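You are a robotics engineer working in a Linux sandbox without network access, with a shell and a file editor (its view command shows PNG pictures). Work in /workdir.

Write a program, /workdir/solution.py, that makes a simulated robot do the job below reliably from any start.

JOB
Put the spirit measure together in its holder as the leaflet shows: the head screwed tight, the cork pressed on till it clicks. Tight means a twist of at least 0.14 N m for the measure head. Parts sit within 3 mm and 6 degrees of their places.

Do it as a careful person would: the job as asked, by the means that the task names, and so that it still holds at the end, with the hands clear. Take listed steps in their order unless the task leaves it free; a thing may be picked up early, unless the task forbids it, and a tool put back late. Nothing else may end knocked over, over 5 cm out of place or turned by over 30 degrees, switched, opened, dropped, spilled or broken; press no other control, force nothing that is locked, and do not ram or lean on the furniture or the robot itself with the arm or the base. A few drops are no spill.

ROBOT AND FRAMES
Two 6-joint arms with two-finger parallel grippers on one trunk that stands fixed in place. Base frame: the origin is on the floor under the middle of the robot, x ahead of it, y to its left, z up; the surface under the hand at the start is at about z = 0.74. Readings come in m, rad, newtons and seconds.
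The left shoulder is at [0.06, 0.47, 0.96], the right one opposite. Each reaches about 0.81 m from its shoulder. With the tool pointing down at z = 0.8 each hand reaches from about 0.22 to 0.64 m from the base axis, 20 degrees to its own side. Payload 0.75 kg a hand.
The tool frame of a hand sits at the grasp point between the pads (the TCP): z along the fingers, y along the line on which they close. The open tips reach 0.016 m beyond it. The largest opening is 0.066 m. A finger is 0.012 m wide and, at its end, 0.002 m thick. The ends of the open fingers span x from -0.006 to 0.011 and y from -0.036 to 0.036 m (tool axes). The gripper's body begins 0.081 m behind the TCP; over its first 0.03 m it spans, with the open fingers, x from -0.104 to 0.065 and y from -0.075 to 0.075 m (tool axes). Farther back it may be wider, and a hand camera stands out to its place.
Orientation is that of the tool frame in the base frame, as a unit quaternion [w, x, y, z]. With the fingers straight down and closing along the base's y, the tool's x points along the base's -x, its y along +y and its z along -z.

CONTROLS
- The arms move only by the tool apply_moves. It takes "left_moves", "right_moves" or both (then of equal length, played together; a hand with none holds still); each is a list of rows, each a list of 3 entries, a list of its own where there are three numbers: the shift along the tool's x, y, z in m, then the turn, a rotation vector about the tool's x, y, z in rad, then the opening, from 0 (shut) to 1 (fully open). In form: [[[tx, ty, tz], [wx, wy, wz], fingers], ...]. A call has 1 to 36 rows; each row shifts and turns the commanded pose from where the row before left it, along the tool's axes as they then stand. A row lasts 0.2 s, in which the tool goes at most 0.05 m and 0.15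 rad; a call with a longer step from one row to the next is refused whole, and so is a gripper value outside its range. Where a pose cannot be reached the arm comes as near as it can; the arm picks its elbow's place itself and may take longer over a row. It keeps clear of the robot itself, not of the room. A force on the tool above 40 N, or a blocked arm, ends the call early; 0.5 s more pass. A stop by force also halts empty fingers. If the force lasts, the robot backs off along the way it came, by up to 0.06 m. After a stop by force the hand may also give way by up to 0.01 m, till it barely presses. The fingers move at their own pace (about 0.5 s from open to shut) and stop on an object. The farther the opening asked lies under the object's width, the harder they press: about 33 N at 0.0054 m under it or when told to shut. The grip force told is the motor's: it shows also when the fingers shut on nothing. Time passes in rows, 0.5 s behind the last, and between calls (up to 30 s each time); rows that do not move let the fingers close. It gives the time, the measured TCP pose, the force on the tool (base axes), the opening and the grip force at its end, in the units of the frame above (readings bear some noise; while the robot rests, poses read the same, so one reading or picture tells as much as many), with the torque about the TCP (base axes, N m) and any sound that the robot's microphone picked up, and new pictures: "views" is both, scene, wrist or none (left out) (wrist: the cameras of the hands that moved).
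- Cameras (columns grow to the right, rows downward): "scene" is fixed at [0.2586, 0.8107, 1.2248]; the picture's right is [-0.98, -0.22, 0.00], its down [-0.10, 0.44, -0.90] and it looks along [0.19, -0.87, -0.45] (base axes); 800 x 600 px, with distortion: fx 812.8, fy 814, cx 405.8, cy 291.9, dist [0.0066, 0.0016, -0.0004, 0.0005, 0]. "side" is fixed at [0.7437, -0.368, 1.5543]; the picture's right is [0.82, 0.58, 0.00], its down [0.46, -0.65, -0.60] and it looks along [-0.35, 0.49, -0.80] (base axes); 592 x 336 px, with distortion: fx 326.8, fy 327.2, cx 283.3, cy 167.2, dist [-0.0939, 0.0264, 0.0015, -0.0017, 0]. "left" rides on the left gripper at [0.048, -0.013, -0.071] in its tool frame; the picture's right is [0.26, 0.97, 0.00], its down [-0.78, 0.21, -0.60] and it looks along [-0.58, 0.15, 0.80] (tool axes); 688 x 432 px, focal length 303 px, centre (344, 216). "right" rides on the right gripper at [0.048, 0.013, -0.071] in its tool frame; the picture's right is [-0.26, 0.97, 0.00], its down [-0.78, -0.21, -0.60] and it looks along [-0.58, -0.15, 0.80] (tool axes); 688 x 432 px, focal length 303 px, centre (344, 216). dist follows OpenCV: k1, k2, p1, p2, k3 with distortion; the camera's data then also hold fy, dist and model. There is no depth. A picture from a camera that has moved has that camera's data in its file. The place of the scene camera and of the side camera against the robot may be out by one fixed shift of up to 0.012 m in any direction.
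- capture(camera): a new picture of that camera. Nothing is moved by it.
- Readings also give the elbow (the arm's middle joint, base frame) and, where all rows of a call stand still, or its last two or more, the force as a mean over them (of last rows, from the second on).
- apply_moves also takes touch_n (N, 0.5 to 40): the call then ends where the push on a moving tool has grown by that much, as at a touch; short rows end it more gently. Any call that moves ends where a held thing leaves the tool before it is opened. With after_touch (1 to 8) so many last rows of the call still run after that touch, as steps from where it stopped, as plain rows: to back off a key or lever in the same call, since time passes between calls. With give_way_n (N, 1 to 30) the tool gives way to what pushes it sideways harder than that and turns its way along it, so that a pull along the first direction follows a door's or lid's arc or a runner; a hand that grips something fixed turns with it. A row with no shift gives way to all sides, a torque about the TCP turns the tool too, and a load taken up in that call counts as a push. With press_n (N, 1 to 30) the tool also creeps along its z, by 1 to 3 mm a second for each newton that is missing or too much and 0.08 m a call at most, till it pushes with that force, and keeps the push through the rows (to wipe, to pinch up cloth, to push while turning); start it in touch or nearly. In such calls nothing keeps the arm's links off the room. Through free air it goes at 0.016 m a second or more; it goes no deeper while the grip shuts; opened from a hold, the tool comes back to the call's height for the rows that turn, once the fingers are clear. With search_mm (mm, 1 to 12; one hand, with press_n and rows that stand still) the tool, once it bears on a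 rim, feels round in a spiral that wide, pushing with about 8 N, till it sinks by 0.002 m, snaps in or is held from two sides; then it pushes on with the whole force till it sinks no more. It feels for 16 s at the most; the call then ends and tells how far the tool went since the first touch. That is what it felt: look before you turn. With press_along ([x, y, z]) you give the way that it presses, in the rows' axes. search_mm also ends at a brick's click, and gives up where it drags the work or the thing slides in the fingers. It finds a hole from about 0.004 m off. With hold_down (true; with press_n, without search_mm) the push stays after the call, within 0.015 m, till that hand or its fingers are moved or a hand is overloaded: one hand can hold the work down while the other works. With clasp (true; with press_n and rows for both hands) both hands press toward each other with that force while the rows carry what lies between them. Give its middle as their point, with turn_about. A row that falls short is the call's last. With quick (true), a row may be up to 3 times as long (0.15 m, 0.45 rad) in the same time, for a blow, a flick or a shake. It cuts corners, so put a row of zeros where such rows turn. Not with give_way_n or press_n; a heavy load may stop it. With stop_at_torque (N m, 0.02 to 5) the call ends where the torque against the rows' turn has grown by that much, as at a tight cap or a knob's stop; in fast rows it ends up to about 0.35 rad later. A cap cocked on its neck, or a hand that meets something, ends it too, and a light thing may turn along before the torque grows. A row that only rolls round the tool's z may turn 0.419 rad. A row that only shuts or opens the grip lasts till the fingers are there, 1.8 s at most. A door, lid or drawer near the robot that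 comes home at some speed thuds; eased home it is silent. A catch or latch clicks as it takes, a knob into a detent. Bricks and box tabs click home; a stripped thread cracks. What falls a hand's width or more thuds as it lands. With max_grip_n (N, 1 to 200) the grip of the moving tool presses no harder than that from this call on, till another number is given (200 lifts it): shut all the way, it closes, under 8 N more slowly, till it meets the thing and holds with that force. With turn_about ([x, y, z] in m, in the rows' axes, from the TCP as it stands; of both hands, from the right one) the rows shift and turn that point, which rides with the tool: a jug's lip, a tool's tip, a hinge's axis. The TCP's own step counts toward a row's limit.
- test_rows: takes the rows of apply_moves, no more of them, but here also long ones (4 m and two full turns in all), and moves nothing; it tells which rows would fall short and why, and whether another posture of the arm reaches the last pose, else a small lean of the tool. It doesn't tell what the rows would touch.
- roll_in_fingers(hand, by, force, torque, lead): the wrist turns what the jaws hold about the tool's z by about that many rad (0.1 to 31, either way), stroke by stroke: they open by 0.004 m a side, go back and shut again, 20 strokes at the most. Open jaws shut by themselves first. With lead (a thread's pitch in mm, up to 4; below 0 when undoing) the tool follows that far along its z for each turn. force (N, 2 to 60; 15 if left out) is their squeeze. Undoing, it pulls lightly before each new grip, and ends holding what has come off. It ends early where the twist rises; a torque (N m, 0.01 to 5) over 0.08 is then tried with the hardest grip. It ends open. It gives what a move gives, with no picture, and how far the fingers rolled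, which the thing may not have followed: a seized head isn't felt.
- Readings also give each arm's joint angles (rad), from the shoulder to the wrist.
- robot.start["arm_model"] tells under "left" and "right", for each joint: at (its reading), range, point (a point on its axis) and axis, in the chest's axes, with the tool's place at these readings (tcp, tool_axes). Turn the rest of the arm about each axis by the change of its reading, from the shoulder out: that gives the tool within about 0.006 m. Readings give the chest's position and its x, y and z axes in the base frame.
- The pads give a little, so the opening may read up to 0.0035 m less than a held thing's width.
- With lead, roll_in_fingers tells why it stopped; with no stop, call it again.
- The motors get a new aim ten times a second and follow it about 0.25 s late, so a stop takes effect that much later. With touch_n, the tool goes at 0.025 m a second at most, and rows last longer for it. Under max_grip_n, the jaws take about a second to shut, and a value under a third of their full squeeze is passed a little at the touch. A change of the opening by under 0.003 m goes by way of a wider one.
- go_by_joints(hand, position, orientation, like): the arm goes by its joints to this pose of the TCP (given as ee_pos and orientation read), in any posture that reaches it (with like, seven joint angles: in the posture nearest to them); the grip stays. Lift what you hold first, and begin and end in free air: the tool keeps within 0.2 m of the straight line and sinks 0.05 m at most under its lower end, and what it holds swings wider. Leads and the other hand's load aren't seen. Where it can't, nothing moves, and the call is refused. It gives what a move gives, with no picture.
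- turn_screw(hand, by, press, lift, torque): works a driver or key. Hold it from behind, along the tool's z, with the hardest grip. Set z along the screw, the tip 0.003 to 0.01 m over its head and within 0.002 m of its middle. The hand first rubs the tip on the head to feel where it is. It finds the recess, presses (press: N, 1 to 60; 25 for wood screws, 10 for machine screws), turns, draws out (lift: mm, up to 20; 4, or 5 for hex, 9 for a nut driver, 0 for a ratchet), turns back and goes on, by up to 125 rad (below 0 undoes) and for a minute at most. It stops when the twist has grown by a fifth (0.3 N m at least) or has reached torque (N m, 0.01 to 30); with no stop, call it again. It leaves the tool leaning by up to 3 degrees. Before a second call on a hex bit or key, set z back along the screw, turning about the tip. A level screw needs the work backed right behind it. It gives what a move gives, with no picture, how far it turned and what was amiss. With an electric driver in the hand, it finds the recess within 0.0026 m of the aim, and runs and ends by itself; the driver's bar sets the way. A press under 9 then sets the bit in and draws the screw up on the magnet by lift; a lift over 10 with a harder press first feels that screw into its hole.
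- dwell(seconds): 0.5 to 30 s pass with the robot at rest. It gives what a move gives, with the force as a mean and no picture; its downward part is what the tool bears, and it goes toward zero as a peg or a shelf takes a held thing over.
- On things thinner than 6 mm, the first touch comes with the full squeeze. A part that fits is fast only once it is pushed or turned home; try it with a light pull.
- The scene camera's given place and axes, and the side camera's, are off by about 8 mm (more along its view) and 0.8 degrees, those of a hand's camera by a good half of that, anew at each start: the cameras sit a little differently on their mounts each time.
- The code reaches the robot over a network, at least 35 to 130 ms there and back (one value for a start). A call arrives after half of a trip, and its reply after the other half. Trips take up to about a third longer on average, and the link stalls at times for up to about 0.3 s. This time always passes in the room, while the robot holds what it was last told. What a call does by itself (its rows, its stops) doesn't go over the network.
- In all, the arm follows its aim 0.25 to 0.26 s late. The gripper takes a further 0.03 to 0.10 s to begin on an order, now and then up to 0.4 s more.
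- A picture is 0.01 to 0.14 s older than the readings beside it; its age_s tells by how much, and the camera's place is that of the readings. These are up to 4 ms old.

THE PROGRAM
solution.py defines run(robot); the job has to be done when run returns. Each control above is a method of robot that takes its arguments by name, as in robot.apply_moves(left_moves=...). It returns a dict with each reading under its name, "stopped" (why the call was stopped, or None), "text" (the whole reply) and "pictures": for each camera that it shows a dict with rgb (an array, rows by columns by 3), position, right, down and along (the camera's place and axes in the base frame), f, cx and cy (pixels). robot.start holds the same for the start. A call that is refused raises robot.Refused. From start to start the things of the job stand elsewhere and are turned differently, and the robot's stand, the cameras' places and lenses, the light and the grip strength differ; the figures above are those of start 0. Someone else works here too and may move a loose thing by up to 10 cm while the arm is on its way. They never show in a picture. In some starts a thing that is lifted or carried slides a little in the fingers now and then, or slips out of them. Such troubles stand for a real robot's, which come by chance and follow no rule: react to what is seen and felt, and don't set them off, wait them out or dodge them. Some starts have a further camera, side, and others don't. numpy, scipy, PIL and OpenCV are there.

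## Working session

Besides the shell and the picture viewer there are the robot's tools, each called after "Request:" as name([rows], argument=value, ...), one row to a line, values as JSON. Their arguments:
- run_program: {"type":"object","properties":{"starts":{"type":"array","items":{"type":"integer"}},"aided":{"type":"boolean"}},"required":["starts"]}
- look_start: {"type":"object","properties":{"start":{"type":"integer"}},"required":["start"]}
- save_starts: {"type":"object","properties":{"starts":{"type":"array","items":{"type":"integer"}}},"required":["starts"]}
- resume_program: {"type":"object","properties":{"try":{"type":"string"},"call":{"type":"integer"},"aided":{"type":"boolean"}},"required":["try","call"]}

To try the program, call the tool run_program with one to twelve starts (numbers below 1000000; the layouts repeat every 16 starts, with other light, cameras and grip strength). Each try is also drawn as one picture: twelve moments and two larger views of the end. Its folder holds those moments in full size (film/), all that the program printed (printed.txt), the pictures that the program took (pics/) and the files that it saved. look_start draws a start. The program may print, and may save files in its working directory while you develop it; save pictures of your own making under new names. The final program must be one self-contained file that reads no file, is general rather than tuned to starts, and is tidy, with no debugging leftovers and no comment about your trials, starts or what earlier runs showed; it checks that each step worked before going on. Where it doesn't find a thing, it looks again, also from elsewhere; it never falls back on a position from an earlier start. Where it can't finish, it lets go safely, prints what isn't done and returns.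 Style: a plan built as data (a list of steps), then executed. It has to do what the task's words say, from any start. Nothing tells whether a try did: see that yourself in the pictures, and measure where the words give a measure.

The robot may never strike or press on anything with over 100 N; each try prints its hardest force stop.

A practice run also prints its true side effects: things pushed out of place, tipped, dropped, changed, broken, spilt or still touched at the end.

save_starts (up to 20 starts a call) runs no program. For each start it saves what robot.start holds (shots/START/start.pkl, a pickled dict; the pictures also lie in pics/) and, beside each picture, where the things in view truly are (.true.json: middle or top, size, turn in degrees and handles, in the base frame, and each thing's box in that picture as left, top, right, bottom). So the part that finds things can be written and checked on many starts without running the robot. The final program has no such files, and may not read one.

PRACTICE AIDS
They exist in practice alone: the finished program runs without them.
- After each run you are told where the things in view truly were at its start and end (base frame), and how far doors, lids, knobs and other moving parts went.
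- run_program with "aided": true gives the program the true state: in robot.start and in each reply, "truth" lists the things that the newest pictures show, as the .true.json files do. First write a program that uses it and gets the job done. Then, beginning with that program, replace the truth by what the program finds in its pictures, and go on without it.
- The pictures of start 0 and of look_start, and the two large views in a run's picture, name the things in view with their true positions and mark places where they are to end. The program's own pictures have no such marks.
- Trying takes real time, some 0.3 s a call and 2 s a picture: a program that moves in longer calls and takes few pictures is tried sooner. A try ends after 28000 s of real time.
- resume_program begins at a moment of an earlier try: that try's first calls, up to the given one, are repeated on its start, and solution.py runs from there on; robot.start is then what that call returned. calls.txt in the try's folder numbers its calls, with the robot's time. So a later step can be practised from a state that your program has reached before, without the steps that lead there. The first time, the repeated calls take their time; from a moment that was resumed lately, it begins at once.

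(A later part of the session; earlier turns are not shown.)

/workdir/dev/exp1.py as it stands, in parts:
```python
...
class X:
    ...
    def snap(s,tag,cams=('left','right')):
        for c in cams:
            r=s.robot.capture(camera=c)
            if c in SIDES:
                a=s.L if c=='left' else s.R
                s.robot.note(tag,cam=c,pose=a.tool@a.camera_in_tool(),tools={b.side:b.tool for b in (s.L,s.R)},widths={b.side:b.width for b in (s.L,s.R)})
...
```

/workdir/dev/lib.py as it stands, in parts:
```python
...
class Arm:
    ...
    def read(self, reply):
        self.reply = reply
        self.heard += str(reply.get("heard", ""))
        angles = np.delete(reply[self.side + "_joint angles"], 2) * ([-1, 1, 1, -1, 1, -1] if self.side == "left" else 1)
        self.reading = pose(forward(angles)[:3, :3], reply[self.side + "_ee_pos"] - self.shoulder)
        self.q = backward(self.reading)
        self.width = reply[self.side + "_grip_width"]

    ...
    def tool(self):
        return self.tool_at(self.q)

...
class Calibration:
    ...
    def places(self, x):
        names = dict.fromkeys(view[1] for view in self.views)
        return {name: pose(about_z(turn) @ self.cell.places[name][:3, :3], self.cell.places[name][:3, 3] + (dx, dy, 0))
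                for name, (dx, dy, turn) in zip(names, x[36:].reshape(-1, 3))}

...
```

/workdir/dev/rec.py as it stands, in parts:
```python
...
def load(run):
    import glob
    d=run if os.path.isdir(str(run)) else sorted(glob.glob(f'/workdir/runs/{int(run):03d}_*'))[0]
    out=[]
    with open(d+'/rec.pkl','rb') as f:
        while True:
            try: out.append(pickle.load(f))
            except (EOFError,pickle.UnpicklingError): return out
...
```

```bash
cd /workdir; cat src/60_find.py src/75_survey.py src/80_plan.py src/95_job.py
```

```text
# ---------------------------------------------------------------- finding things

TINT_AXES = np.array([[1 / 3, 1, -0.5], [1 / 3, 0, 1], [1 / 3, -1, -0.5]])


def sight_of(picture, name, frame, others=None):
    """A thing as a picture should show it, partly hidden by the `others` in front of it."""
    to_camera, eye = inverse(picture.pose), picture.pose[:3, 3]
    ray = unit(frame[:3, 3] - eye)
    near = [(SHAPES[other], to_camera @ place) for other, place in (others or {}).items()
            if other != name and other in RADIUS and norm(place[:3, 3] - eye - ray * (ray @ (place[:3, 3] - eye))) < 0.14]
    return Sight(picture, SHAPES[name], to_camera @ frame, near)


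def tint_match(name, frame, shifts, picture):
    """How well the colours at a thing's place suit it, from 0 to 1, for many shifts."""
    if name not in TINTS:
        return 1.0
    (radius, height), tint, spread = TINTS[name]
    probes = apply(frame, np.array([about_z(k * np.pi / 3) @ (radius, 0, height) for k in range(6)]) * MM)
    colours = sample(picture.image, picture.pixels(apply(inverse(picture.pose), shifts[:, None] + probes)))
    return np.exp(-0.5 * (((np.log(colours + 4) @ TINT_AXES - tint) / spread) ** 2).sum(2)).mean(1)


def tint_of(name, frame, picture):
    return float(np.mean(tint_match(name, frame, np.zeros((1, 3)), picture)))


def scan(name, frame, shifts, pictures, blur, others=None):
    """How well a thing agrees with the pictures at each of many small shifts from a pose."""
    total, count = np.zeros(len(shifts)), 20
    some = frame[:3, 3] + shifts[::len(shifts) // 12 + 1]
    for picture in pictures:
        if name == "leaflet" or picture.shows(apply(inverse(picture.pose), some)).any():
            sight = sight_of(picture, name, frame, others).trace(2.5 * blur, True)
            if len(sight.points):
                agreement, points = sight.match(shifts @ picture.pose[:3, :3], blur)
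                weight = min(1, 40 / len(sight.points))
                total += weight * agreement * (0.3 + 0.7 * tint_match(name, frame, shifts, picture))
                count += weight * points
    return total / count


def peaks(candidates, count, spacing):
    """The best of (score, pose) pairs that lie well apart."""
    best = []
    for score, frame in sorted(candidates, key=lambda pair: -pair[0]):
        if len(best) < count and all(norm(frame[:3, 3] - other[:3, 3]) > spacing for other in best):
            best.append(frame)
    return best


def sweep(name, frames, reach, step, pictures, blur, others=None):
    """The best level shift from each of some poses, as (score, pose) pairs."""
    shifts = lattice(span(reach, step), span(reach, step), [0])
    scores = [scan(name, frame, shifts, pictures, blur, others) for frame in frames]
    return [(score.max(), shifted(frame, shifts[score.argmax()])) for score, frame in zip(scores, frames)]


def refine(name, frame, pictures, sigma, reaches, others=None):
    """Fit a thing's pose, starting from a guess; sigma is along and about its own axes.

    Gives the pose, its information matrix and the tally of its outline.
    """
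    x, information, tally = fit(lambda x: [sight_of(p, name, frame @ twist(x), others) for p in pictures], sigma, reaches)
    return frame @ twist(x), information, tally


def ground(places, name, points):
    """How high above the table a thing would stand at some points; not a number where there is no room for it."""
    heights = np.zeros(len(points))
    for other, place in places.items():
        local = apply(inverse(place), points)
        x, y = np.abs(local[:, :2].T)
        if other == name:
            continue
        if other == "leaflet":
            heights[(local[:, 0] > 0) & (y < 0.21)] = np.nan
        elif other in RADIUS:
            level = points * (1, 1, 0) + UP * middle(other, place)[2]
            heights[SHAPES[other].distance(apply(inverse(place), level)) < min(RADIUS.get(name, 0) - 0.004, 0.008)] = np.nan
        else:
            length, width, _, top = SHAPES[other].solids[0]
            on_peg = (other == "board") & (np.hypot(wrap(x, PEG_SPACING), y) < 0.012) & (x < length)
            heights[(x < length + 0.004) & (y < width + 0.004)] += 0.008 if name in RADIUS else np.nan
            heights[on_peg] += PEG_HEIGHT - top if name == "seal" else np.nan
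    return heights


def middle(name, frame):
    return frame[:3, 3] + frame[:3, 2] * HEIGHT.get(name, 0) / 2


def lowest_point(name, frame):
    """The height of a part's lowest point."""
    shape = SHAPES[name]
    corners = [(radius * np.cos(turn), radius * np.sin(turn), z) for radius, z in shape.rings for turn in np.arange(24) * np.pi / 12]
    return apply(frame, np.vstack([corners, shape.lines.reshape(-1, 3)]))[:, 2].min()


def silhouettes(places):
    """Convex pieces that cover the leaflet and the parts."""
    hulls = [apply(frame, cloud) for name, frame in places.items() if name in RADIUS for cloud in SHAPES[name].clouds]
    if "leaflet" in places:
        for u, v in lattice(np.arange(4), np.arange(-3, 3)):
            hulls.append(apply(places["leaflet"], lattice([u, u + 1], [v, v + 1]) @ [[48.3, 0, 66.3], [0, 70, 0]] * MM))
    return hulls


def freedom(name):
    """How far a fit may shift and turn a thing that stands somewhere."""
    return [0.005] * 3 + [0.01, 0.01, 1e-4 if name in RADIUS and name != "body" else 0.1]


def judge(name, frame, pictures, places):
    """Fit a thing in each picture that shows it well. Gives (picture, pose, information, share) for each."""
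    verdicts = []
    for picture in pictures:
        sight = sight_of(picture, name, frame, places).trace()
        whole = len(sight_of(picture, name, frame).trace(everywhere=True).points)
        if len(sight.points) > max(12, whole * (0.55 if name in RADIUS else 0.25)):
            start = sweep(name, [frame], 0.004, 0.001, [picture], 1.5, places)[0][1]
            fitted, information, tally = refine(name, start, [picture], freedom(name), [4, 3, 2, 2], places)
            verdicts.append((picture, fitted, information, share(tally) * min(1, 0.5 + tint_of(name, fitted, picture))))
    return verdicts


def upright_rests(name):
    turns = {"leaflet": span(0.36, 0.06), "board": np.arange(15) * np.pi / 15, "body": np.arange(4) * np.pi / 4}
    return [pose(about_z(turn)) for turn in turns.get(name, [0])]


def settle(name, rough, pictures, others):
    """The likeliest poses near a rough one; a part that has fallen over may point either way."""
    def swept(turns):
        frames = [turned(rough, UP * turn, middle(name, rough)) for turn in turns]
        return max(sweep(name, frames, 0.008, 0.002, pictures, 2.0), key=lambda pair: pair[0])[1]

    def fitted(start):
        def moved(x):
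            return shifted(turned(start, x[3:], middle(name, start)), x[:3])

        sigma = [0.003, 0.003] + ([0.003, 0.2, 0.2] if name == "seal" else [1e-5, 1e-4, 1e-4]) + [0.1]
        return moved(fit(lambda x: [sight_of(picture, name, moved(x), others) for picture in pictures], sigma, [6, 4, 3, 2])[0])

    if lean_of(rough) > 0.2:
        return [fitted(swept(way + span(0.18, 0.06))) for way in ((0, np.pi) if name in ("plunger", "cork") else (0,))]
    frame = swept(span(0.8, 0.1) if name == "body" else [0] if name in RADIUS else span(0.12, 0.03))
    in_peg = name == "seal" and TABLE + ground(others, name, frame[None, :3, 3])[0] > frame[2, 3] + 0.009
    return [] if in_peg else [frame]


def search(name, rests, centres, pictures, places, count):
    """The score and the pose of the likeliest place within 0.05 of some centres, for a thing that rests in one of some ways."""
    others = {other: frame for other, frame in places.items() if other != name}
    views = [picture.masked(silhouettes(others)) for picture in pictures]
    step = {"leaflet": 0.007, "board": 0.007, "body": 0.004, "head": 0.004, "seal": 0.004}.get(name, 0.0025)
    levels, shifts = {}, lattice(span(0.05, step), span(0.05, step), [0])
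    for centre in centres:
        shifts[:, 2] = ground(others, name, shifts + (*centre, 0))
        for level in np.unique(shifts[np.isfinite(shifts[:, 2]), 2]):
            free = shifts[shifts[:, 2] == level]
            for rest in rests:
                frame = standing(*centre) @ rest
                scores = scan(name, frame, free, views, max(2.0, step / 0.002))
                levels.setdefault(level, []).append((scores.max(), shifted(frame, free[scores.argmax()])))
    best = []
    for rough in [frame for level, found in levels.items() for frame in peaks(found, 2 if level else count, 0.02)]:
        for frame in settle(name, rough, views, others):
            verdicts = judge(name, frame, pictures, others)
            best.append((sum(verdict[3] for verdict in verdicts) / (len(verdicts) + 0.3), frame))
    return max(best, key=lambda pair: pair[0], default=(0, None))
# ---------------------------------------------------------------- looking round

SEARCH_ORDER = ("leaflet", "board", "seal", "cork", "head", "plunger", "chamber", "body", "spring")
TILES = lattice(np.arange(0.3, 0.75, 0.1), np.arange(-0.45, 0.5, 0.1))
LEAFLET_TILES = lattice([0.62, 0.72], span(0.3, 0.1))
FOUND, SURE = 0.3, 0.38
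FALLEN = {"body": (1.2,), "spring": (1.57,), "plunger": (1.57,), "seal": (0.4, 0.8, 1.25), "chamber": (1.57,),
          "head": (1.57, 2.18), "cork": (1.65, 3.14)}


def view_quality(picture, camera, spots):
    """How well a camera at some pose, as hampered as in the picture, would show some spots."""
    seen = apply(inverse(camera), spots)
    shown = picture.shows(seen) & picture.shows(seen + 0.025 * camera[2, :3])
    return shown * np.clip((0.6 - np.linalg.norm(seen, axis=1)) / 0.25, 0, 1)


def look_around(cell, tiles, pictures, most):
    """Take up to so many more pictures with each hand, until all the tiles have been seen well."""
    spots = (tiles[:, None] + lattice([-0.025, 0.025], [-0.025, 0.025])).reshape(-1, 2)
    spots = np.c_[spots, np.full(len(spots), TABLE)]
    coverage = sum((view_quality(picture, picture.pose, spots) for picture in pictures), np.zeros(len(spots)))
    for arm in sorted(cell.arms, key=lambda arm: norm(arm.tool[:2, 3] - tiles.mean(0))):
        own = (spots[:, 1] * np.sign(arm.shoulder[1]) > -0.05) | (len(tiles) < len(TILES))
        for _ in range(most):
            wanted = own * np.clip(2.5 - coverage, 0, None) ** 2
            if wanted.mean() < 0.15:
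                break
            cell.park(arm.partner)
            targets = spots[cell.random.choice(len(spots), 12, p=wanted / wanted.sum())]
            options = [q for target in targets for q in cell.viewpoints(arm, target, (0.22, 0.38), 25, (-0.3, 0.7))]
            q = max(options, default=None,
                    key=lambda q: wanted @ view_quality(arm.view, arm.camera_at(q), spots) / (6 + np.abs(q - arm.q).max()))
            if q is not None:
                cell.travel(arm, q, OPENING)
                pictures = pictures + [cell.picture(arm.side)]
                coverage += view_quality(pictures[-1], pictures[-1].pose, spots)
    return pictures


def survey(cell):
    """Calibrate the arms and find everything on the table."""
    calibration = Calibration(cell)
    calibration.run()
    for arm in cell.arms:
        arm.view = calibration.views_of(arm)[-1]
    pictures, doubtful = look_around(cell, TILES, [], 5), []
    for name in SEARCH_ORDER:
        tiles = LEAFLET_TILES if name == "leaflet" else TILES
        score, frame = search(name, upright_rests(name), tiles, pictures, cell.places, 6)
        log("search", name, score)  #D
        if score > SURE:
            cell.places[name] = frame
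        elif name in RADIUS:
            doubtful.append(name)
    for name in cell.places:
        if name != "leaflet":
            calibration.add_landmark(name, pictures)
    calibration.solve()
    cell.surveyed = True
    pictures = [picture.update() for picture in dict.fromkeys(pictures + [view[0] for view in calibration.views])]
    for name in doubtful:
        score, frame = search(name, upright_rests(name), TILES, pictures, cell.places, 12)
        log("search again", name, score)  #D
        if score > FOUND:
            cell.places[name] = frame
        else:
            recover(cell, name, None if frame is None else frame[:3, 3])


def rests(name):
    """The ways in which a part can rest on the table: upright, and fallen over."""
    fallen = []
    for lean in FALLEN[name]:
        tipped = pose(about_y(lean)) @ pose(None, -UP * HEIGHT[name] / 2)
        tipped = shifted(tipped, -UP * lowest_point(name, tipped))
        fallen += [pose(about_z(turn)) @ tipped for turn in (np.arange(18) * np.pi / 9 if lean < 3 else [0])]
    return upright_rests(name), fallen


def find_again(cell, name, near):
    """Look for a part that isn't where it was thought to be: round that place first, then all over the table."""
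    cell.places.pop(name, None)
    around = [] if near is None else [near[:2] + lattice(span(0.1, 0.1), span(0.1, 0.1))]
    for tiles in around + [TILES, TILES]:
        cell.surveyed = False
        try:
            pictures = look_around(cell, tiles, [], 3 if len(tiles) < len(TILES) else 5)
        finally:
            cell.surveyed = True
        results = [search(name, kind, tiles, pictures, cell.places, 10) for kind in rests(name)]
        keep("find", cell, name=name, pictures=pictures, tiles=tiles)  #D
        score, frame = max([(weight * score, frame) for weight, (score, frame) in zip((1, 0.87), results)], key=lambda pair: pair[0])
        log("find again", name, [r[0] for r in results], None if frame is None else frame[:3, 2:].T)  #D
        if score > FOUND:
            cell.places[name] = frame
            return True
    return False


def recover(cell, name, near):
    if not find_again(cell, name, near):
        raise Trouble(f"the {name} is not to be seen")
# ---------------------------------------------------------------- choosing grips

@dataclass(frozen=True)
class Part:
    """How a part is held and put in; in millimetres and newtons, and heights are those of its lower end."""
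    name: str
    grip: float      # how far up the part the fingers take it
    depth: float     # how far beyond the TCP they touch it
    width: float     # what the jaws then read
    squeeze: float
    base: str        # what it goes on
    seat: float      # where it ends, above that base
    release: float   # above the seat: where it is let go,
    mouth: float     # where the fit gets close,
    clear: float     # where it is clear of everything,
    proud: float     # and how high it may be seen to stand when it is in
    askew: float     # how far, in radians, it may then lean


PAD = 3.0
TILTS = np.arange(0.1, 1.25, 0.125)
HEADINGS = np.arange(36) * np.pi / 18
HOVER = 0.010
BACK_OFF = 0.07


@dataclass
class Choice:
    """An arm, and its tool's pose in the part's frame."""
    cost: float
    arm: Arm
    grasp: np.ndarray


def pad_point(part):
    return np.array([PAD, 0, part.depth]) * MM


def grasp_of(part, heading, tilt):
    turn = pointing(heading, tilt)
    return pose(turn, UP * part.grip * MM - turn @ pad_point(part))


def jaws_for(part):
    return min(OPENING, (part.width + 22) * MM)


def backed(tool, by):
    return shifted(tool, -by * tool[:3, 2])


def strain(cell, arm, part, tool, rise, ignore, caution=1.0):
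    """The cost of working at a tool pose that is left upward and backward; the finger ends may near what is ignored."""
    poses = [tool, shifted(tool, UP * rise), backed(tool, BACK_OFF)]
    slack = min(leeway(arm.joints_for(one)) for one in poses)
    if slack < 0.2 * caution - 0.18:
        return np.inf
    cloud = hand_cloud(arm.side, round(jaws_for(part) / MM))
    ends = cloud[:, 2] > -0.012
    room = cell.distance(apply(tool, cloud[ends]), ignore) + 0.004
    sunk = max(0, TABLE - apply(tool, cloud[ends])[:, 2].min())
    for one in (tool, shifted(tool, UP * 0.03), backed(tool, 0.035), backed(tool, BACK_OFF)):
        room = min(room, cell.distance(apply(one, cloud[~ends]), [part.name]))
    if room < 0.006 * caution or sunk > 0.008:
        return np.inf
    askew = wrap(bearing(-tool[:3, 0] + tool[:3, 2]) - bearing(tool[:3, 3] - arm.shoulder))
    return np.exp(-slack / 0.1) + 2 * np.exp(-room / 0.008) + 150 * sunk + 0.05 * askew ** 2 + 2 * tool[2, 1] ** 2


def over_holder(cell, frame):
    return norm((frame - cell.places["holder"])[:2, 3]) < 0.045


def best_choice(cell, part, seat, caution):
    """The best way to take a part from where it is to a seat, or without one just to lift it; None if there is no way."""
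    place, best = cell.places[part.name], None
    under = [part.name, "table"] + ["board"] * (part.name == "seal") + cell.built * over_holder(cell, place)
    release = shifted(place, UP * 0.02) if seat is None else shifted(seat, UP * part.release * MM)
    rise = 0.0 if seat is None else (part.clear - part.release) * MM + HOVER + 0.005
    tilts = TILTS if seat is not None or lean_of(place) < 0.2 else lean_of(place) + span(0.9, 0.15)
    headings = HEADINGS if abs(lean_of(place) - 1.9) > 0.8 else [bearing(place[2, :3]) + np.pi]
    for arm, tilt in itertools.product(cell.arms, tilts):
        grasps = [grasp_of(part, heading, tilt) for heading in headings]
        taking = np.array([strain(cell, arm, part, place @ grasp, 0.04, under, caution) for grasp in grasps])
        if taking.min() < np.inf:
            putting = np.array([strain(cell, arm, part, release @ grasp_of(part, heading, tilt), rise,
                                       cell.built + [part.name, "table"], caution) for heading in HEADINGS])
            costs = taking[:, None] + putting + 0.5 * (tilt - 0.3) ** 2
            if part.name == "body" and seat is not None:
                costs[np.abs(wrap(HEADINGS - np.array(headings)[:, None], np.pi)) > 0.09] = np.inf
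            if costs.min() < (best.cost if best else np.inf):
                best = Choice(costs.min(), arm, grasps[costs.min(1).argmin()])
    return best


def choose(cell, part, seat):
    """The best choice there is, if need be with less room to spare; some fallen parts may go in either end up."""
    for caution in (1.0, 0.6, 0.3):
        choice = best_choice(cell, part, seat, caution)
        if not choice and part in (SPRING, SEAL, CHAMBER) and lean_of(cell.places[part.name]) > 1.1:
            cell.places[part.name] = cell.places[part.name] @ pose(about_y(np.pi), UP * HEIGHT[part.name])
            choice = best_choice(cell, part, seat, caution)
        if choice:
            return choice
    return None


def hemmed_in(cell, part):
    """Whether a part stands in the holder's way, or will be hard to get at once the parts before it are in."""
    if norm((cell.places[part.name] - cell.places["holder"])[:2, 3]) > 0.12:
        return False
    later = copy.copy(cell)
    later.places, later.built = dict(cell.places), list(cell.built)
    for earlier in itertools.takewhile(lambda other: other is not part, PARTS.values()):
        later.places[earlier.name] = seat_of(later, earlier)
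        later.built.append(earlier.name)
    return over_holder(cell, cell.places[part.name]) or not best_choice(later, part, seat_of(later, part), 1.0)


def seat_of(cell, part):
    return cell.places[part.base] @ pose(None, UP * part.seat * MM)
# ---------------------------------------------------------------- the job

BODY = Part("body", 78, 4, 17.1, 200, "holder", 8, 0, 11, 14, 4, 0.07)
SPRING = Part("spring", 16.5, 11, 10.5, 20, "body", 46, 40, 48, 48, 20, 0.2)
PLUNGER = Part("plunger", 38, 9, 10.6, 200, "body", 55, 14, 27, 39, 5, 0.2)
SEAL = Part("seal", 2.5, 10.5, 40.5, 20, "body", 46, 35, 48, 55, 38, 0.2)
CHAMBER = Part("chamber", 26, 6, 40.5, 20, "body", 50.5, -0.5, 5, 50, 3.5, 0.07)
HEAD = Part("head", 15, 6, 49.8, 200, "body", 85, 0, 9, 16, 4.5, 0.07)
CORK = Part("cork", 13, 10, 23, 200, "head", 26, 3, 25, 25, 3, 0.2)
PARTS = {part.name: part for part in (BODY, SPRING, PLUNGER, SEAL, CHAMBER, HEAD, CORK)}

PLAN = [
    ("find the holder and the parts", survey),
    ("clear the holder", clear_holder),
    ("stand the body in the holder", fit_part, BODY),
    ("drop the spring in", fit_part, SPRING),
    ("put the plunger in", fit_part, PLUNGER),
    ("lay the seal in", fit_part, SEAL),
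    ("put the chamber on", fit_part, CHAMBER),
    ("put the head on", fit_part, HEAD),
    ("screw the head tight", screw_tight, HEAD),
    ("press the cork on", press_on, CORK),
]


def leave(cell):
    """Put down what a hand still holds, and take both hands clear."""
    for arm in cell.arms:
        try:
            if arm.load:
                if over_holder(cell, arm.tool @ arm.held):
                    lift_to(cell, arm, PARTS[arm.load], PARTS[arm.load].clear * MM + HOVER)
                put_down(cell, arm)
            elif arm.jaws == 0:
                withdraw(arm, HEAD)
            cell.park(arm)
        except Exception as trouble:
            log(traceback.format_exc())  #D
            print(f"The {arm.side} hand stays where it is: {trouble}.")


def run(robot):
    cell = Cell(robot)
    cell = begin(robot)  #D
    for number, (_, action, *arguments) in enumerate(PLAN):
        if checkpoint(cell, number): continue  #D
        try:
            action(cell, *arguments)
        except Exception as trouble:
            log(traceback.format_exc())  #D
            print(f"Stopped: {trouble}. Not done: {'; '.join(step[0] for step in PLAN[number:])}.")
            break
    else:
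        print("The measure is put together.")
        checkpoint(cell, len(PLAN)); probe(cell)  #D
    leave(cell)
    print("t", cell.arms[0].reply["time"], "cpu", round(time.process_time()))  #D
```

```bash
cd /workdir; head -40 runs/033_start48/log.txt | cut -c1-250; cat runs/033_start48/printed.txt | head -30; tail -12 runs/033_start48/calls.txt; grep -c STOP runs/032_*/log.txt runs/033_*/log.txt; cat src/87_fasten.py
```

```text
search leaflet 0.7993689251745468
search board 0.751838764941485
search seal 0.5648122508703984
search cork 0.6356205474519191
search head 0.515023808282591
search plunger 0.5503752597023902
search chamber 0.5332122902763742
search body 0.5618705463215592
search spring 0.4104054938823703
CHECK step 1 call 50 t 126.5 cpu 66
DROPS [np.str_('chamber'), np.str_('cork'), np.str_('spring'), np.str_('head')]
CHECK step 2 call 51 t 129.0 cpu 67
FIT body left 0.11 tilt 0.23 t 129.0
TAKE body left lean 0.0 tilt 0.23 cost 0.11
  sight body 0.59 [-0.4  0.5  0.1]
  sight body 0.6 [-0.3 -0.  -0.4]
  grip body True 0.0172 33.0
FAILED body the left arm does not get where it should Traceback (most recent call last):
  File "solution.py", line 2203, in step
    try: action(cell,part)
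         ~~~~~~^^^^^^^^^^^
  File "solution.py", line 1894, in fit_part
    persist(cell, attempt, f"the {part.name} does not stay in its place")
    ~~~~~~~^^^^^^^^^^^^^^^^^^^^^^^^^^^^^^^^^^^^^^^^^^^^^^^^^^^^^^^^^^^^^^
  File "solution.py", line 1796, in persist
    if attempt():
       ~~~~~~~^^
  File "solution.py", line 1891, in attempt
    arm = bring(cell, part)
  File "solution.py", line 1841, in bring
    carry(cell, arm, part, 0.0)
    ~~~~~^^^^^^^^^^^^^^^^^^^^^^
  File "solution.py", line 1686, in carry
    cell.travel(arm, arm.joints_for(tool))
    ~~~~~~~~~~~^^^^^^^^^^^^^^^^^^^^^^^^^^^
  File "solution.py", line 843, in travel
    raise Trouble(f"the {arm.side} arm does not get where it should")
<run_path>.Trouble: the left arm does not get where it should

   REST body [0.483, 0.078, 0.807] yaw -95.0 tilt 3
FAILED body the left arm does not get where it should
Stopped: the left arm does not get where it should. Not done: stand the body in the holder; drop the spring in; put the plunger in; lay the seal in; put the chamber on; put the head on; press the cork on.
The left hand stays where it is: the left arm does not get where it should.
t 152.9 cpu 70
57 138.1 s apply_moves
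58 138.9 s apply_moves
59 139.7 s apply_moves
60 141.1 s apply_moves
61 142.8 s apply_moves
62 145.9 s apply_moves
63 146.8 s apply_moves
64 147.8 s apply_moves
65 147.9 s capture
66 150.9 s apply_moves
67 151.9 s apply_moves
68 152.9 s apply_moves
runs/032_start64/log.txt:0
runs/032_start65/log.txt:0
runs/032_start66/log.txt:0
runs/032_start67/log.txt:1
runs/032_start68/log.txt:0
runs/032_start70/log.txt:0
runs/032_start71/log.txt:0
runs/032_start72/log.txt:0
runs/032_start73/log.txt:0
runs/032_start74/log.txt:0
runs/033_start48/log.txt:0
runs/033_start49/log.txt:0
runs/033_start51/log.txt:0
runs/033_start52/log.txt:0
runs/033_start53/log.txt:1
runs/033_start54/log.txt:1
runs/033_start56/log.txt:0
runs/033_start59/log.txt:1
runs/033_start61/log.txt:0
runs/033_start62/log.txt:0
# ---------------------------------------------------------------- screwing and pressing

THREAD = 0.0048
FREE_TURN = 19.0
TIGHT = 0.3
STROKE_STEP = 0.02
RUN_UP = 8


def steer(arm, goal, gain):
    """The commanded pose, corrected toward a pose of the tool in all but its height."""
    turn = rotation_vector(goal[:3, :3] @ arm.tool[:3, :3].T)
    return shifted(turned(arm.aim, gain * turn), gain * (goal - arm.tool)[:3, 3] * (1, 1, 0))


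def clicked(arm):
    """Whether the last thing heard was a part snapping on, rather than popping off."""
    return max(arm.heard.rfind("snap"), arm.heard.rfind("click")) > arm.heard.rfind("pop")


def press_home(cell, arm):
    """Press the held part straight down, ever harder, until it clicks."""
    goal = arm.tool
    start = arm.force  #D
    for count in range(16):
        if clicked(arm) or not arm.send([arm.pushing(steer(arm, goal, 0.6), arm.held[:3, 3], -UP * 1.3)], free=False):
            break
        log("  press", count, np.round((arm.tool - goal)[:3, 3] * 1e3, 1), round(height_of(cell, arm, CORK) * 1e3, 1), arm.force - start, notes(arm.reply))  #D


def press_on(cell, part):
    """Put a part on and press it, over again until it has clicked and stays."""
    def attempt():
        arm = bring(cell, part)
        if arm is None:
            return False
        if arm.load:
            press_home(cell, arm)
        seated = let_go(cell, arm, part)
        log("CLICKED", arm.heard)  #D
        return seated and clicked(arm)

    for arm in cell.arms:
        arm.heard = ""
    persist(cell, attempt, f"the {part.name} does not click")
    cell.built.append(part.name)


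def stroke_plan(cell, part):
    """The arm and the tool's poses for the longest clockwise stroke round the seated part, in that part's frame."""
    best, place = (-np.inf, None, None), cell.places[part.name]
    for arm in cell.arms:
        for tilt in TILTS[:5]:
            costs = np.array([strain(cell, arm, part, place @ grasp_of(part, heading, tilt), 0.01, cell.built) for heading in HEADINGS])
            for first, count in lattice(np.arange(36), np.arange(4, 12)).astype(int):
                worth = 0.2 * count - costs[(first - np.arange(count + 1)) % 36].max() - tilt
                if worth > best[0]:
                    headings = HEADINGS[first] - np.arange(0, count * HEADINGS[1], STROKE_STEP)
                    best = worth, arm, [grasp_of(part, heading, tilt) for heading in headings]
    if best[1] is None:
        raise Trouble(f"the {part.name} cannot be turned")
    return best[1:]


class Wrench:
    """A hand that turns a seated part in strokes; `total` is how far it has turned it."""

    def __init__(self, cell, part):
        self.arm, grasps = stroke_plan(cell, part)
        self.part, self.total, self.offset, self.at, self.twists = part, 0.0, np.zeros(3), 0, [0.0] * 4
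        arm = self.arm
        log("SCREW", arm.side, len(grasps), "tilt", round(np.arccos(-grasps[0][2, 2]), 2), "t", arm.reply["time"])  #D
        cell.park(arm.partner)
        cell.travel(arm, arm.joints_for(backed(cell.places[part.name] @ grasps[0], BACK_OFF)), OPENING)
        arm.follow([arm.joints_for(backed(cell.places[part.name] @ grasps[0], back)) for back in (0.056, 0.042, 0.03)])
        seat = cell.places[part.name]
        with contextlib.suppress(Lost):
            sight_up(cell, arm, part.name)
        tools = [cell.places[part.name] @ grasp for grasp in grasps]
        cell.places[part.name], self.centre = seat, apply(tools[0], pad_point(part))
        arm.grip(OPENING)
        if not arm.creep(self.centre, pad_point(part), tools[0][:3, 2], 2 * MM):
            raise Trouble(f"the hand does not get round the {part.name}")
        path = np.array([arm.joints_for(tool) for tool in tools])
        leads = BACKLASH * np.tanh(np.gradient(path, axis=0) / (0.05 * STROKE_STEP))
        self.ahead, self.back = ([forward(q) for q in path + DROOP + sign * leads] for sign in (1, -1))

    def play(self, aims, **options):
        return self.arm.send([shifted(aim, self.offset) for aim in aims], free=False, **options)

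    def miss(self):
        sunk = THREAD * min(1, self.total / FREE_TURN)
        return self.centre - UP * sunk - apply(self.arm.tool, pad_point(self.part))

    def twist(self):
        return self.arm.reply[self.arm.side + "_moment"][2]

    def regrip(self):
        """Open, go back to where a stroke begins, with a run-up that takes up the joints' friction, and shut."""
        self.arm.release(OPENING)
        self.play(self.back[self.at::-6] + self.back[:1] + self.ahead[:RUN_UP + 1:RUN_UP // 2])
        for k in range(8):
            if norm(self.miss()) < 1.3 * MM:
                break
            self.offset += 0.7 * self.miss()
            self.play([self.ahead[RUN_UP]])
        self.at = RUN_UP
        self.arm.send([self.arm.aim], jaws=0, free=False)
        log("  regrip", k, "offset", np.round(self.offset * 1e3, 1), "miss", np.round(self.miss() * 1e3, 1), "w", self.arm.width, "m", self.twist())  #D

    def turn(self, steps, **options):
        """Go on through some steps of the stroke, bearing down a little. False if that was stopped."""
        before = self.arm.tool
        free = self.play([shifted(self.ahead[step], -UP * min(0.005, 0.0003 * (step - RUN_UP))) for step in steps], **options)
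        turn = -rotation_vector(self.arm.tool[:3, :3] @ before[:3, :3].T)[2]
        self.total += turn
        self.at = steps[-1] if free else int(np.clip(self.at + abs(turn) / STROKE_STEP, 0, steps[-1]))
        log("  turn %.3f %.2f" % (turn, self.total), "m", self.arm.reply[self.arm.side + "_moment"], "f", self.arm.force, "w", self.arm.width, "miss", np.round(self.miss() * 1e3, 1), "lead", (self.arm.lead * 1e3).round(), notes(self.arm.reply))  #D
        return free

    def stroke(self, brisk):
        """Turn briskly by so much at most, and then by small steps that feel the twist. True once it is tight."""
        self.regrip()
        if abs(self.arm.width - self.part.width * MM) > 0.003:
            raise Trouble(f"the hand gets no grip on the {self.part.name}")
        end = min(len(self.ahead), RUN_UP + int(brisk / STROKE_STEP))
        steps = [step for step in [RUN_UP + 1, RUN_UP + 3, *range(RUN_UP + 6, len(self.ahead), 4)] if step < end]
        if steps and not self.turn(steps, stop_at_torque=0.35):
            return self.stroke(0)
        while self.at + 3 < len(self.ahead) and brisk < len(self.ahead) * STROKE_STEP:
            if not self.turn(range(self.at + 1, self.at + 4)) or norm(self.miss()[:2]) > 0.005:
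                break
            self.twists.append(self.twist())
            if self.twist() > TIGHT:
                self.turn([self.at] * 3)
                if self.twist() > TIGHT:
                    return True
        return False

    def jammed(self):
        """Whether the twist came all at once, instead of growing as the seal is squeezed."""
        return np.median(self.twists[-4:-1]) < 0.14

    def reverse(self):
        self.ahead, self.back, self.at = self.back[::-1], self.ahead[::-1], len(self.ahead) - 1 - self.at

    def back_off(self, strokes):
        log("JAMMED", self.total, self.twists[-5:])  #D
        self.reverse()
        for _ in range(strokes):
            self.regrip()
            self.turn(range(RUN_UP + 1, len(self.ahead), 2))
        self.reverse()
        self.twists = [0.0] * 4

    def tighten(self):
        """Turn stroke by stroke, backing off where the thread jams, and let go. True if the part got tight."""
        for strokes in (1, 2, 4, 0):
            tight = any(self.stroke(FREE_TURN - self.total) for _ in range(45) if self.total < 1.5 * FREE_TURN)
            if not (tight and self.jammed()):
                break
            self.back_off(strokes)
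        withdraw(self.arm, self.part)
        return tight


def screw_tight(cell, part):
    """Screw the seated part tight, and see that it has gone down its thread. If the thread didn't take, put it on anew."""
    seat = seat_of(cell, part)
    for _ in range(3):
        wrench = Wrench(cell, part)
        tight = wrench.tighten()
        frame = look_at_seat(cell, wrench.arm, part, False)
        log("SCREWED", tight, wrench.total, None if frame is None else np.round((frame - seat)[:3, 3] * 1e3, 1))  #D
        if frame is None:
            break
        if (seat - frame)[2, 3] > THREAD / 2:
            if not tight:
                break
            cell.places[part.name] = shifted(seat, -UP * THREAD)
            return
        if tight:
            break
        cell.places[part.name] = frame
        cell.built.remove(part.name)
        fit_part(cell, part)
    raise Trouble(f"the {part.name} does not screw down tight")
```

```bash
cd /workdir/dev; cat rec.py | head -40; ls ../runs/033_start48; cat > z1.py <<'E'
import rec, numpy as np
np.set_printoptions(precision=4,suppress=True,linewidth=200)
R=rec.load('../runs/033_start48')
print(type(R), len(R))
for r in R[-12:]:
    print(type(r))
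    try:
        name,kw,rep=r[:3]
        print(name, {k:(len(v) if isinstance(v,list) else v) for k,v in kw.items()})
        if 'left_ee_pos' in rep: print('  ',rep['left_ee_pos'],rep['left_joint angles'],rep['left_contact_force'],rep['left_grip_width'],rep.get('stopped'))
        print('  ',[l for l in rep['text'].split('\n') if not l.startswith(('left','right','chest','time'))][:5])
    except Exception as e: print(e, str(r)[:300])
E
PYTHONPATH=. python z1.py
```

```text
"""dev only: record every call of a try, replay it offline"""
import pickle, copy, os, time, numpy as np, cv2
def check(kw):
    for k in ('left_moves','right_moves'):
        if k in kw:
            A=np.array([np.r_[r[0],r[1],r[2]] for r in kw[k]],float)
            if not (np.isfinite(A).all() and 1<=len(A)<=36 and np.linalg.norm(A[:,:3],axis=1).max()<=.05 and np.linalg.norm(A[:,3:6],axis=1).max()<=.15 and A[:,6].min()>=0 and A[:,6].max()<=1): raise SystemExit(f'bad rows {A}')
class Recorder:
    def __init__(s, robot):
        import resource
        try: resource.setrlimit(resource.RLIMIT_CPU,(900,900)); resource.setrlimit(resource.RLIMIT_DATA,(int(2.5e9),)*2)
        except Exception: pass
        s.robot=robot; s.Refused=robot.Refused; s.f=open('rec.pkl','wb'); s.n=0; s.far=0; s.t0=time.time(); s.start=robot.start; s.put('start',{},robot.start)
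    def put(s,name,kw,r):
        if isinstance(r,dict):
            r=dict(r)
            if 'pictures' in r: r['pictures']={k:dict(p,rgb=cv2.imencode('.png',p['rgb'],[cv2.IMWRITE_PNG_COMPRESSION,1])[1]) for k,p in r['pictures'].items()}
        pickle.dump((name,kw,r),s.f); s.f.flush()
    def note(s,tag,**kw): s.put('note',kw,tag)
    def __getattr__(s,name):
        def call(**kw):
            s.n+=1; check(kw)
            if s.n>1500 or s.far>12 or time.time()-s.t0>3600 or time.process_time()>700: raise SystemExit('dev limit')
            try: r=getattr(s.robot,name)(**kw)
            except s.Refused as e: s.put(name,kw,'REFUSED '+str(e)); raise
            s.last=r; s.put(name,kw,r); s.far+='out of reach' in r.get('text',''); return r
        return call
def unpack(r):
    if isinstance(r,dict) and 'pictures' in r:
        r=dict(r); r['pictures']={k:dict(p,rgb=cv2.imdecode(p['rgb'],1)) for k,p in r['pictures'].items()}
    return r
def load(run):
    import glob
    d=run if os.path.isdir(str(run)) else sorted(glob.glob(f'/workdir/runs/{int(run):03d}_*'))[0]
    out=[]
    with open(d+'/rec.pkl','rb') as f:
        while True:
            try: out.append(pickle.load(f))
            except (EOFError,pickle.UnpicklingError): return out
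class End(BaseException): pass
calls.txt
film
film.png
keep
log.txt
pics
printed.txt
rec.pkl
solution.pyTraceback (most recent call last):
  File "/workdir/dev/z1.py", line 1, in <module>
    import rec, numpy as np
  File "/workdir/dev/rec.py", line 2, in <module>
    import pickle, copy, os, time, numpy as np, cv2
ModuleNotFoundError: No module named 'cv2'
```

```bash
cd /workdir/dev; echo $PYTHONPATH; PYTHONPATH=.:$PYTHONPATH python z1.py
```

```text
<class 'list'> 69
<class 'tuple'>
apply_moves {'left_moves': 2}
   [0.4107, 0.3436, 0.8257] [0.414, 0.241, 0.0, 2.136, -0.227, 0.599, 0.595] [1.4, -1.3, 3.0] 0.039 None
   []
<class 'tuple'>
apply_moves {'left_moves': 1}
   [0.4106, 0.3438, 0.8236] [0.414, 0.248, 0.0, 2.135, -0.227, 0.6, 0.599] [-5.2, 2.5, 0.6] 0.039 None
   []
<class 'tuple'>
apply_moves {'left_moves': 1}
   [0.4108, 0.3435, 0.8228] [0.414, 0.251, 0.0, 2.133, -0.227, 0.6, 0.6] [-4.4, 3.0, 1.8] 0.039 None
   []
<class 'tuple'>
apply_moves {'left_moves': 3, 'max_grip_n': 200}
   [0.4108, 0.3427, 0.8229] [0.415, 0.251, 0.0, 2.131, -0.222, 0.6, 0.599] [-4.8, 1.5, 0.2] 0.0172 None
   []
<class 'tuple'>
apply_moves {'left_moves': 6}
   [0.4103, 0.3431, 0.8579] [0.415, 0.18, 0.0, 2.077, -0.185, 0.754, 0.553] [-0.3, 0.6, -4.8] 0.017 None
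   []
<class 'tuple'>
apply_moves {'left_moves': 12}
   [0.4882, 0.0793, 0.8654] [0.787, 0.766, 0.0, 1.058, -0.15, 1.129, 0.461] [4.4, -4.8, 16.4] 0.0172 None
   []
<class 'tuple'>
apply_moves {'left_moves': 2}
   [0.486, 0.0797, 0.8651] [0.787, 0.756, 0.0, 1.077, -0.145, 1.117, 0.461] [4.0, -7.0, 20.5] 0.0172 None
   []
<class 'tuple'>
apply_moves {'left_moves': 2}
   [0.4855, 0.0801, 0.8646] [0.785, 0.756, 0.0, 1.08, -0.141, 1.117, 0.459] [3.8, -6.0, 26.3] 0.0172 None
   []
<class 'tuple'>
capture {'camera': 'scene'}
   ['taken']
<class 'tuple'>
apply_moves {'left_moves': 9}
   [0.5182, 0.2539, 0.8476] [0.475, 0.557, 0.0, 1.497, -0.108, 0.932, 0.166] [3.6, 0.2, 19.1] 0.0172 None
   []
<class 'tuple'>
apply_moves {'left_moves': 2}
   [0.5173, 0.2531, 0.8474] [0.473, 0.553, 0.0, 1.503, -0.094, 0.925, 0.162] [4.5, -0.1, 13.3] 0.0172 None
   []
<class 'tuple'>
apply_moves {'left_moves': 2}
   [0.5139, 0.2448, 0.8469] [0.482, 0.553, 0.0, 1.503, -0.07, 0.92, 0.143] [-1.0, 1.6, 1.1] 0.017 None
   []
```

```bash
cd /workdir/dev; ls ../runs/033_start48/film ../runs/033_start48/keep ../runs/033_start48/pics | tail -70; cat snap.py
```

```text
08_95s.png
09_134s.png
10_143s.png
11_153s.png

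../runs/033_start48/keep:
001_check_1.pkl
002_check_2.pkl
003_sight_up_body.pkl
004_sight_up_body.pkl

../runs/033_start48/pics:
000_left.json
000_left.png
000_right.json
000_right.png
000_scene.json
000_scene.png
000_side.json
000_side.png
006_left.json
006_left.png
009_left.json
009_left.png
011_left.json
011_left.png
014_left.json
014_left.png
016_left.json
016_left.png
019_left.json
019_left.png
023_right.json
023_right.png
026_right.json
026_right.png
028_right.json
028_right.png
031_right.json
031_right.png
033_right.json
033_right.png
036_right.json
036_right.png
038_right.json
038_right.png
041_right.json
041_right.png
043_right.json
043_right.png
046_right.json
046_right.png
048_right.json
048_right.png
052_left.json
052_left.png
055_left.json
055_left.png
057_left.json
057_left.png
059_left.json
059_left.png
062_left.json
062_left.png
068_left.json
068_left.png
070_left.json
070_left.png
081_scene.json
081_scene.png
"""dev only: light pickles of the program's state"""
import pickle,glob,cv2,numpy as np,sys,io
def _make(cls): return _G[0][cls].__new__(_G[0][cls])
_G=[None]
def _setpic(o,st):
    o.__dict__.update(st); o.image=cv2.imdecode(st['image'],-1).astype(np.float32)/64; o.cover=cv2.imdecode(st['cover'],-1).astype(np.float32)/7000; o.cover[o.cover>8.9]=9; o.maps={}
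def _set(o,st): o.__dict__.update(st)
class P(pickle.Pickler):
    def reducer_override(s,o):
        n=type(o).__name__
        if isinstance(o,type) or n not in ('Picture','Arm','Cell','Choice','Part'): return NotImplemented
        st=dict(o.__dict__)
        if n=='Picture':
            st['image']=cv2.imencode('.png',(np.round(o.image*4)*16).astype(np.uint16))[1]; st['cover']=cv2.imencode('.png',(o.cover*7000).astype(np.uint16))[1]; st['maps']={}
            return _make,(n,),st,None,None,_setpic
        if 'robot' in st: st['robot']=None
        if n=='Arm':
            st['reply']={k:v for k,v in o.reply.items() if k not in('pictures','truth')}
            if not s.full: st['view']=None
        return _make,(n,),st,None,None,_set
def dump(o,f):
    with open(f,'wb') as h: p=P(h); p.full='check' in f; p.dump(o)
def load(f,G=None):
    if G is None:
        import lib; G=vars(lib)
    _G[0]=G
    return pickle.load(open(f,'rb'))
def checkpoint(t,start,G):
    import re
    for lg in sorted(glob.glob('/workdir/runs/*/log.txt'),reverse=True):
        for m in re.finditer(r'CHECK step (\d+) call \d+ t ([\d.]+)',open(lg).read()):
            if abs(float(m[2])-t)<.5:
                D=load(glob.glob(lg[:-7]+f'keep/*_check_{m[1]}.pkl')[-1],G)
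                if all(np.linalg.norm(np.subtract(D['cell'].arms[0].reply[k+'_ee_pos'],start[k+'_ee_pos']))<.004 for k in('left','right')): return D
    raise SystemExit('no checkpoint')
```

View /workdir/runs/033_start48/film.png

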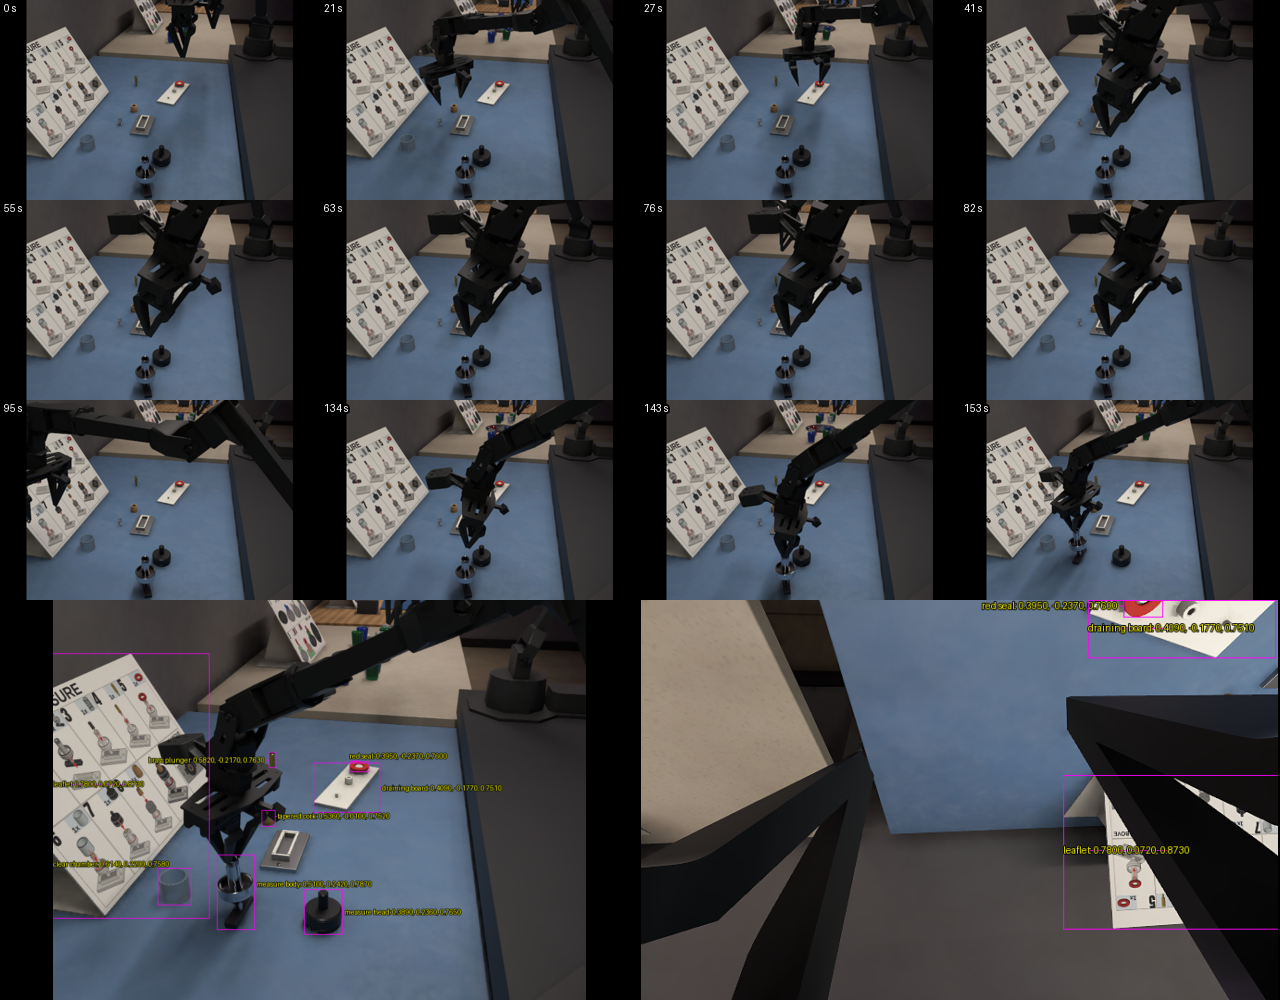

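```bash
cd /workdir/dev; cat > z2.py <<'E'
import rec, snap, numpy as np
from lib import *
np.set_printoptions(precision=4,suppress=True,linewidth=200)
R=rec.load('../runs/033_start48')
D=snap.load('../runs/033_start48/keep/004_sight_up_body.pkl'); cell=D['cell']; arm=cell.arms[0]
print(arm.errors.round(4)); print({k:v[:3,3] for k,v in cell.places.items()})
for name,kw,rep in R[-16:]:
    if 'left_ee_pos' in rep:
        old=arm.tool; arm.read(rep)
        s=''
        if 'left_moves' in kw: s=np.array([r[0] for r in kw['left_moves']]).sum(0)
        print(name, arm.tool[:3,3], rep['left_ee_pos'], arm.q, s, rep['left_grip_width'])
    T=rep.get('truth') or []
    T=T['things'] if isinstance(T,dict) else T
    for t in T:
        if 'body' in t['name']: print('    true',t['centre'],t['tilt'])
print(R[-5][2]['text'])
E
PYTHONPATH=.:$PYTHONPATH python z2.py
```

```text
[-0.0012  0.0133 -0.0086 -0.0272 -0.0289 -0.0107 -0.0012  0.0027  0.0016 -0.0075 -0.0016 -0.0002  0.0012  0.0025 -0.0098 -0.0005 -0.0015  0.0015]
{'holder': array([0.4818, 0.0765, 0.74  ]), 'leaflet': array([0.683, 0.067, 0.74 ]), 'board': array([ 0.4106, -0.1786,  0.74  ]), 'seal': array([ 0.3964, -0.2386,  0.758 ]), 'cork': array([ 0.5366, -0.0131,  0.74  ]), 'head': array([0.3925, 0.2336, 0.74  ]), 'plunger': array([ 0.5826, -0.219 ,  0.74  ]), 'chamber': array([0.6159, 0.2149, 0.74  ]), 'body': array([0.4133, 0.3378, 0.7401]), 'spring': array([0.5593, 0.0803, 0.74  ])}
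    true [0.409, 0.341, 0.787] 0
apply_moves [0.4097 0.3374 0.8498] [0.4061, 0.3427, 0.8488] [-0.4215  0.1736  2.1336  0.2082  0.6668 -0.5788] [0.0077 0.0018 0.0555] 0.039
    true [0.409, 0.341, 0.787] 0
    true [0.409, 0.341, 0.787] 0
apply_moves [0.4147 0.3371 0.8345] [0.4112, 0.3424, 0.8336] [-0.4158  0.2226  2.1277  0.2178  0.6245 -0.5887] [-0.0013 -0.0009  0.0166] 0.039
    true [0.409, 0.341, 0.787] 0
apply_moves [0.4142 0.3384 0.8265] [0.4107, 0.3436, 0.8257] [-0.4137  0.2403  2.1369  0.227   0.5988 -0.5947] [0.0016 0.0005 0.0071] 0.039
    true [0.409, 0.341, 0.787] 0
apply_moves [0.4141 0.3386 0.8244] [0.4106, 0.3438, 0.8236] [-0.4134  0.2479  2.1335  0.2263  0.6015 -0.5976] [-0.0029 -0.0031 -0.0004] 0.039
    true [0.409, 0.341, 0.787] 0
apply_moves [0.4143 0.3383 0.8236] [0.4108, 0.3435, 0.8228] [-0.4139  0.2511  2.132   0.2267  0.6009 -0.5996] [-0.0005 -0.0007  0.001 ] 0.039
    true [0.409, 0.341, 0.787] 0
apply_moves [0.4143 0.3375 0.8237] [0.4108, 0.3427, 0.8229] [-0.4144  0.2508  2.1319  0.2221  0.5992 -0.5985] [0. 0. 0.] 0.0172
    true [0.409, 0.34, 0.787] 0
apply_moves [0.4139 0.3376 0.8587] [0.4103, 0.3431, 0.8579] [-0.4148  0.1802  2.0781  0.1852  0.7527 -0.5532] [-0.0125  0.0004 -0.0464] 0.017
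    true [0.409, 0.34, 0.798] 0
apply_moves [0.4875 0.0724 0.8663] [0.4882, 0.0793, 0.8654] [-0.786   0.7648  1.0609  0.1499  1.1272 -0.4602] [-0.1033 -0.2502  0.0276] 0.0172
    true [0.484, 0.077, 0.807] 4
apply_moves [0.4854 0.0728 0.8661] [0.486, 0.0797, 0.8651] [-0.7864  0.7552  1.0797  0.145   1.1151 -0.4607] [0.0069 0.004  0.0093] 0.0172
    true [0.483, 0.077, 0.807] 3
apply_moves [0.4849 0.0732 0.8656] [0.4855, 0.0801, 0.8646] [-0.7854  0.7556  1.0799  0.141   1.1175 -0.4593] [0.0056 0.0018 0.0091] 0.0172
    true [0.483, 0.078, 0.807] 3
    true [0.483, 0.078, 0.807] 3
apply_moves [0.5208 0.2478 0.8481] [0.5182, 0.2539, 0.8476] [-0.4746  0.5568  1.4963  0.1079  0.9328 -0.1655] [0.0288 0.1659 0.0047] 0.0172
    true [0.514, 0.252, 0.787] 4
apply_moves [0.52   0.2471 0.848 ] [0.5173, 0.2531, 0.8474] [-0.4722  0.5532  1.5033  0.0939  0.9244 -0.1612] [-0.0051 -0.0071 -0.0102] 0.0172
    true [0.513, 0.251, 0.787] 4
apply_moves [0.5166 0.2388 0.8477] [0.5139, 0.2448, 0.8469] [-0.4823  0.5533  1.5045  0.0702  0.9182 -0.1435] [-0.009  -0.0064 -0.0123] 0.017
    true [0.51, 0.242, 0.787] 3
time: 147.8
left_ee_pos: [0.4855, 0.0801, 0.8646]
left_orientation: [0.115, 0.186, 0.976, -0.001]
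left_contact_force: [3.8, -6.0, 26.3]
left_moment: [0.0, -0.02, 0.02]
left_grip_width: 0.0172
left_grip_force: 32.9
left_joint angles: [0.785, 0.756, 0.0, 1.08, -0.141, 1.117, 0.459]
left_elbow: [0.2359, 0.2939, 1.1381]
right_ee_pos: [0.3522, -0.4507, 1.0278]
right_orientation: [0.161, -0.121, 0.979, 0.014]
right_contact_force: [0.3, 0.1, -0.4]
right_moment: [0.01, -0.01, -0.01]
right_grip_width: 0.066
right_grip_force: 0.1
right_joint angles: [0.026, -0.417, 0.0, 2.126, 0.065, 1.114, -0.239]
right_elbow: [-0.007, -0.4718, 1.258]
left joints allow a turn about the tool's z of: [3.491, -2.618]
chest position: [-0.0004, -0.0002, 0.96]
chest axes: [[1.0, 0.0, 0.0005], [0.0, 1.0, 0.0001], [-0.0005, -0.0001, 1.0]]
```

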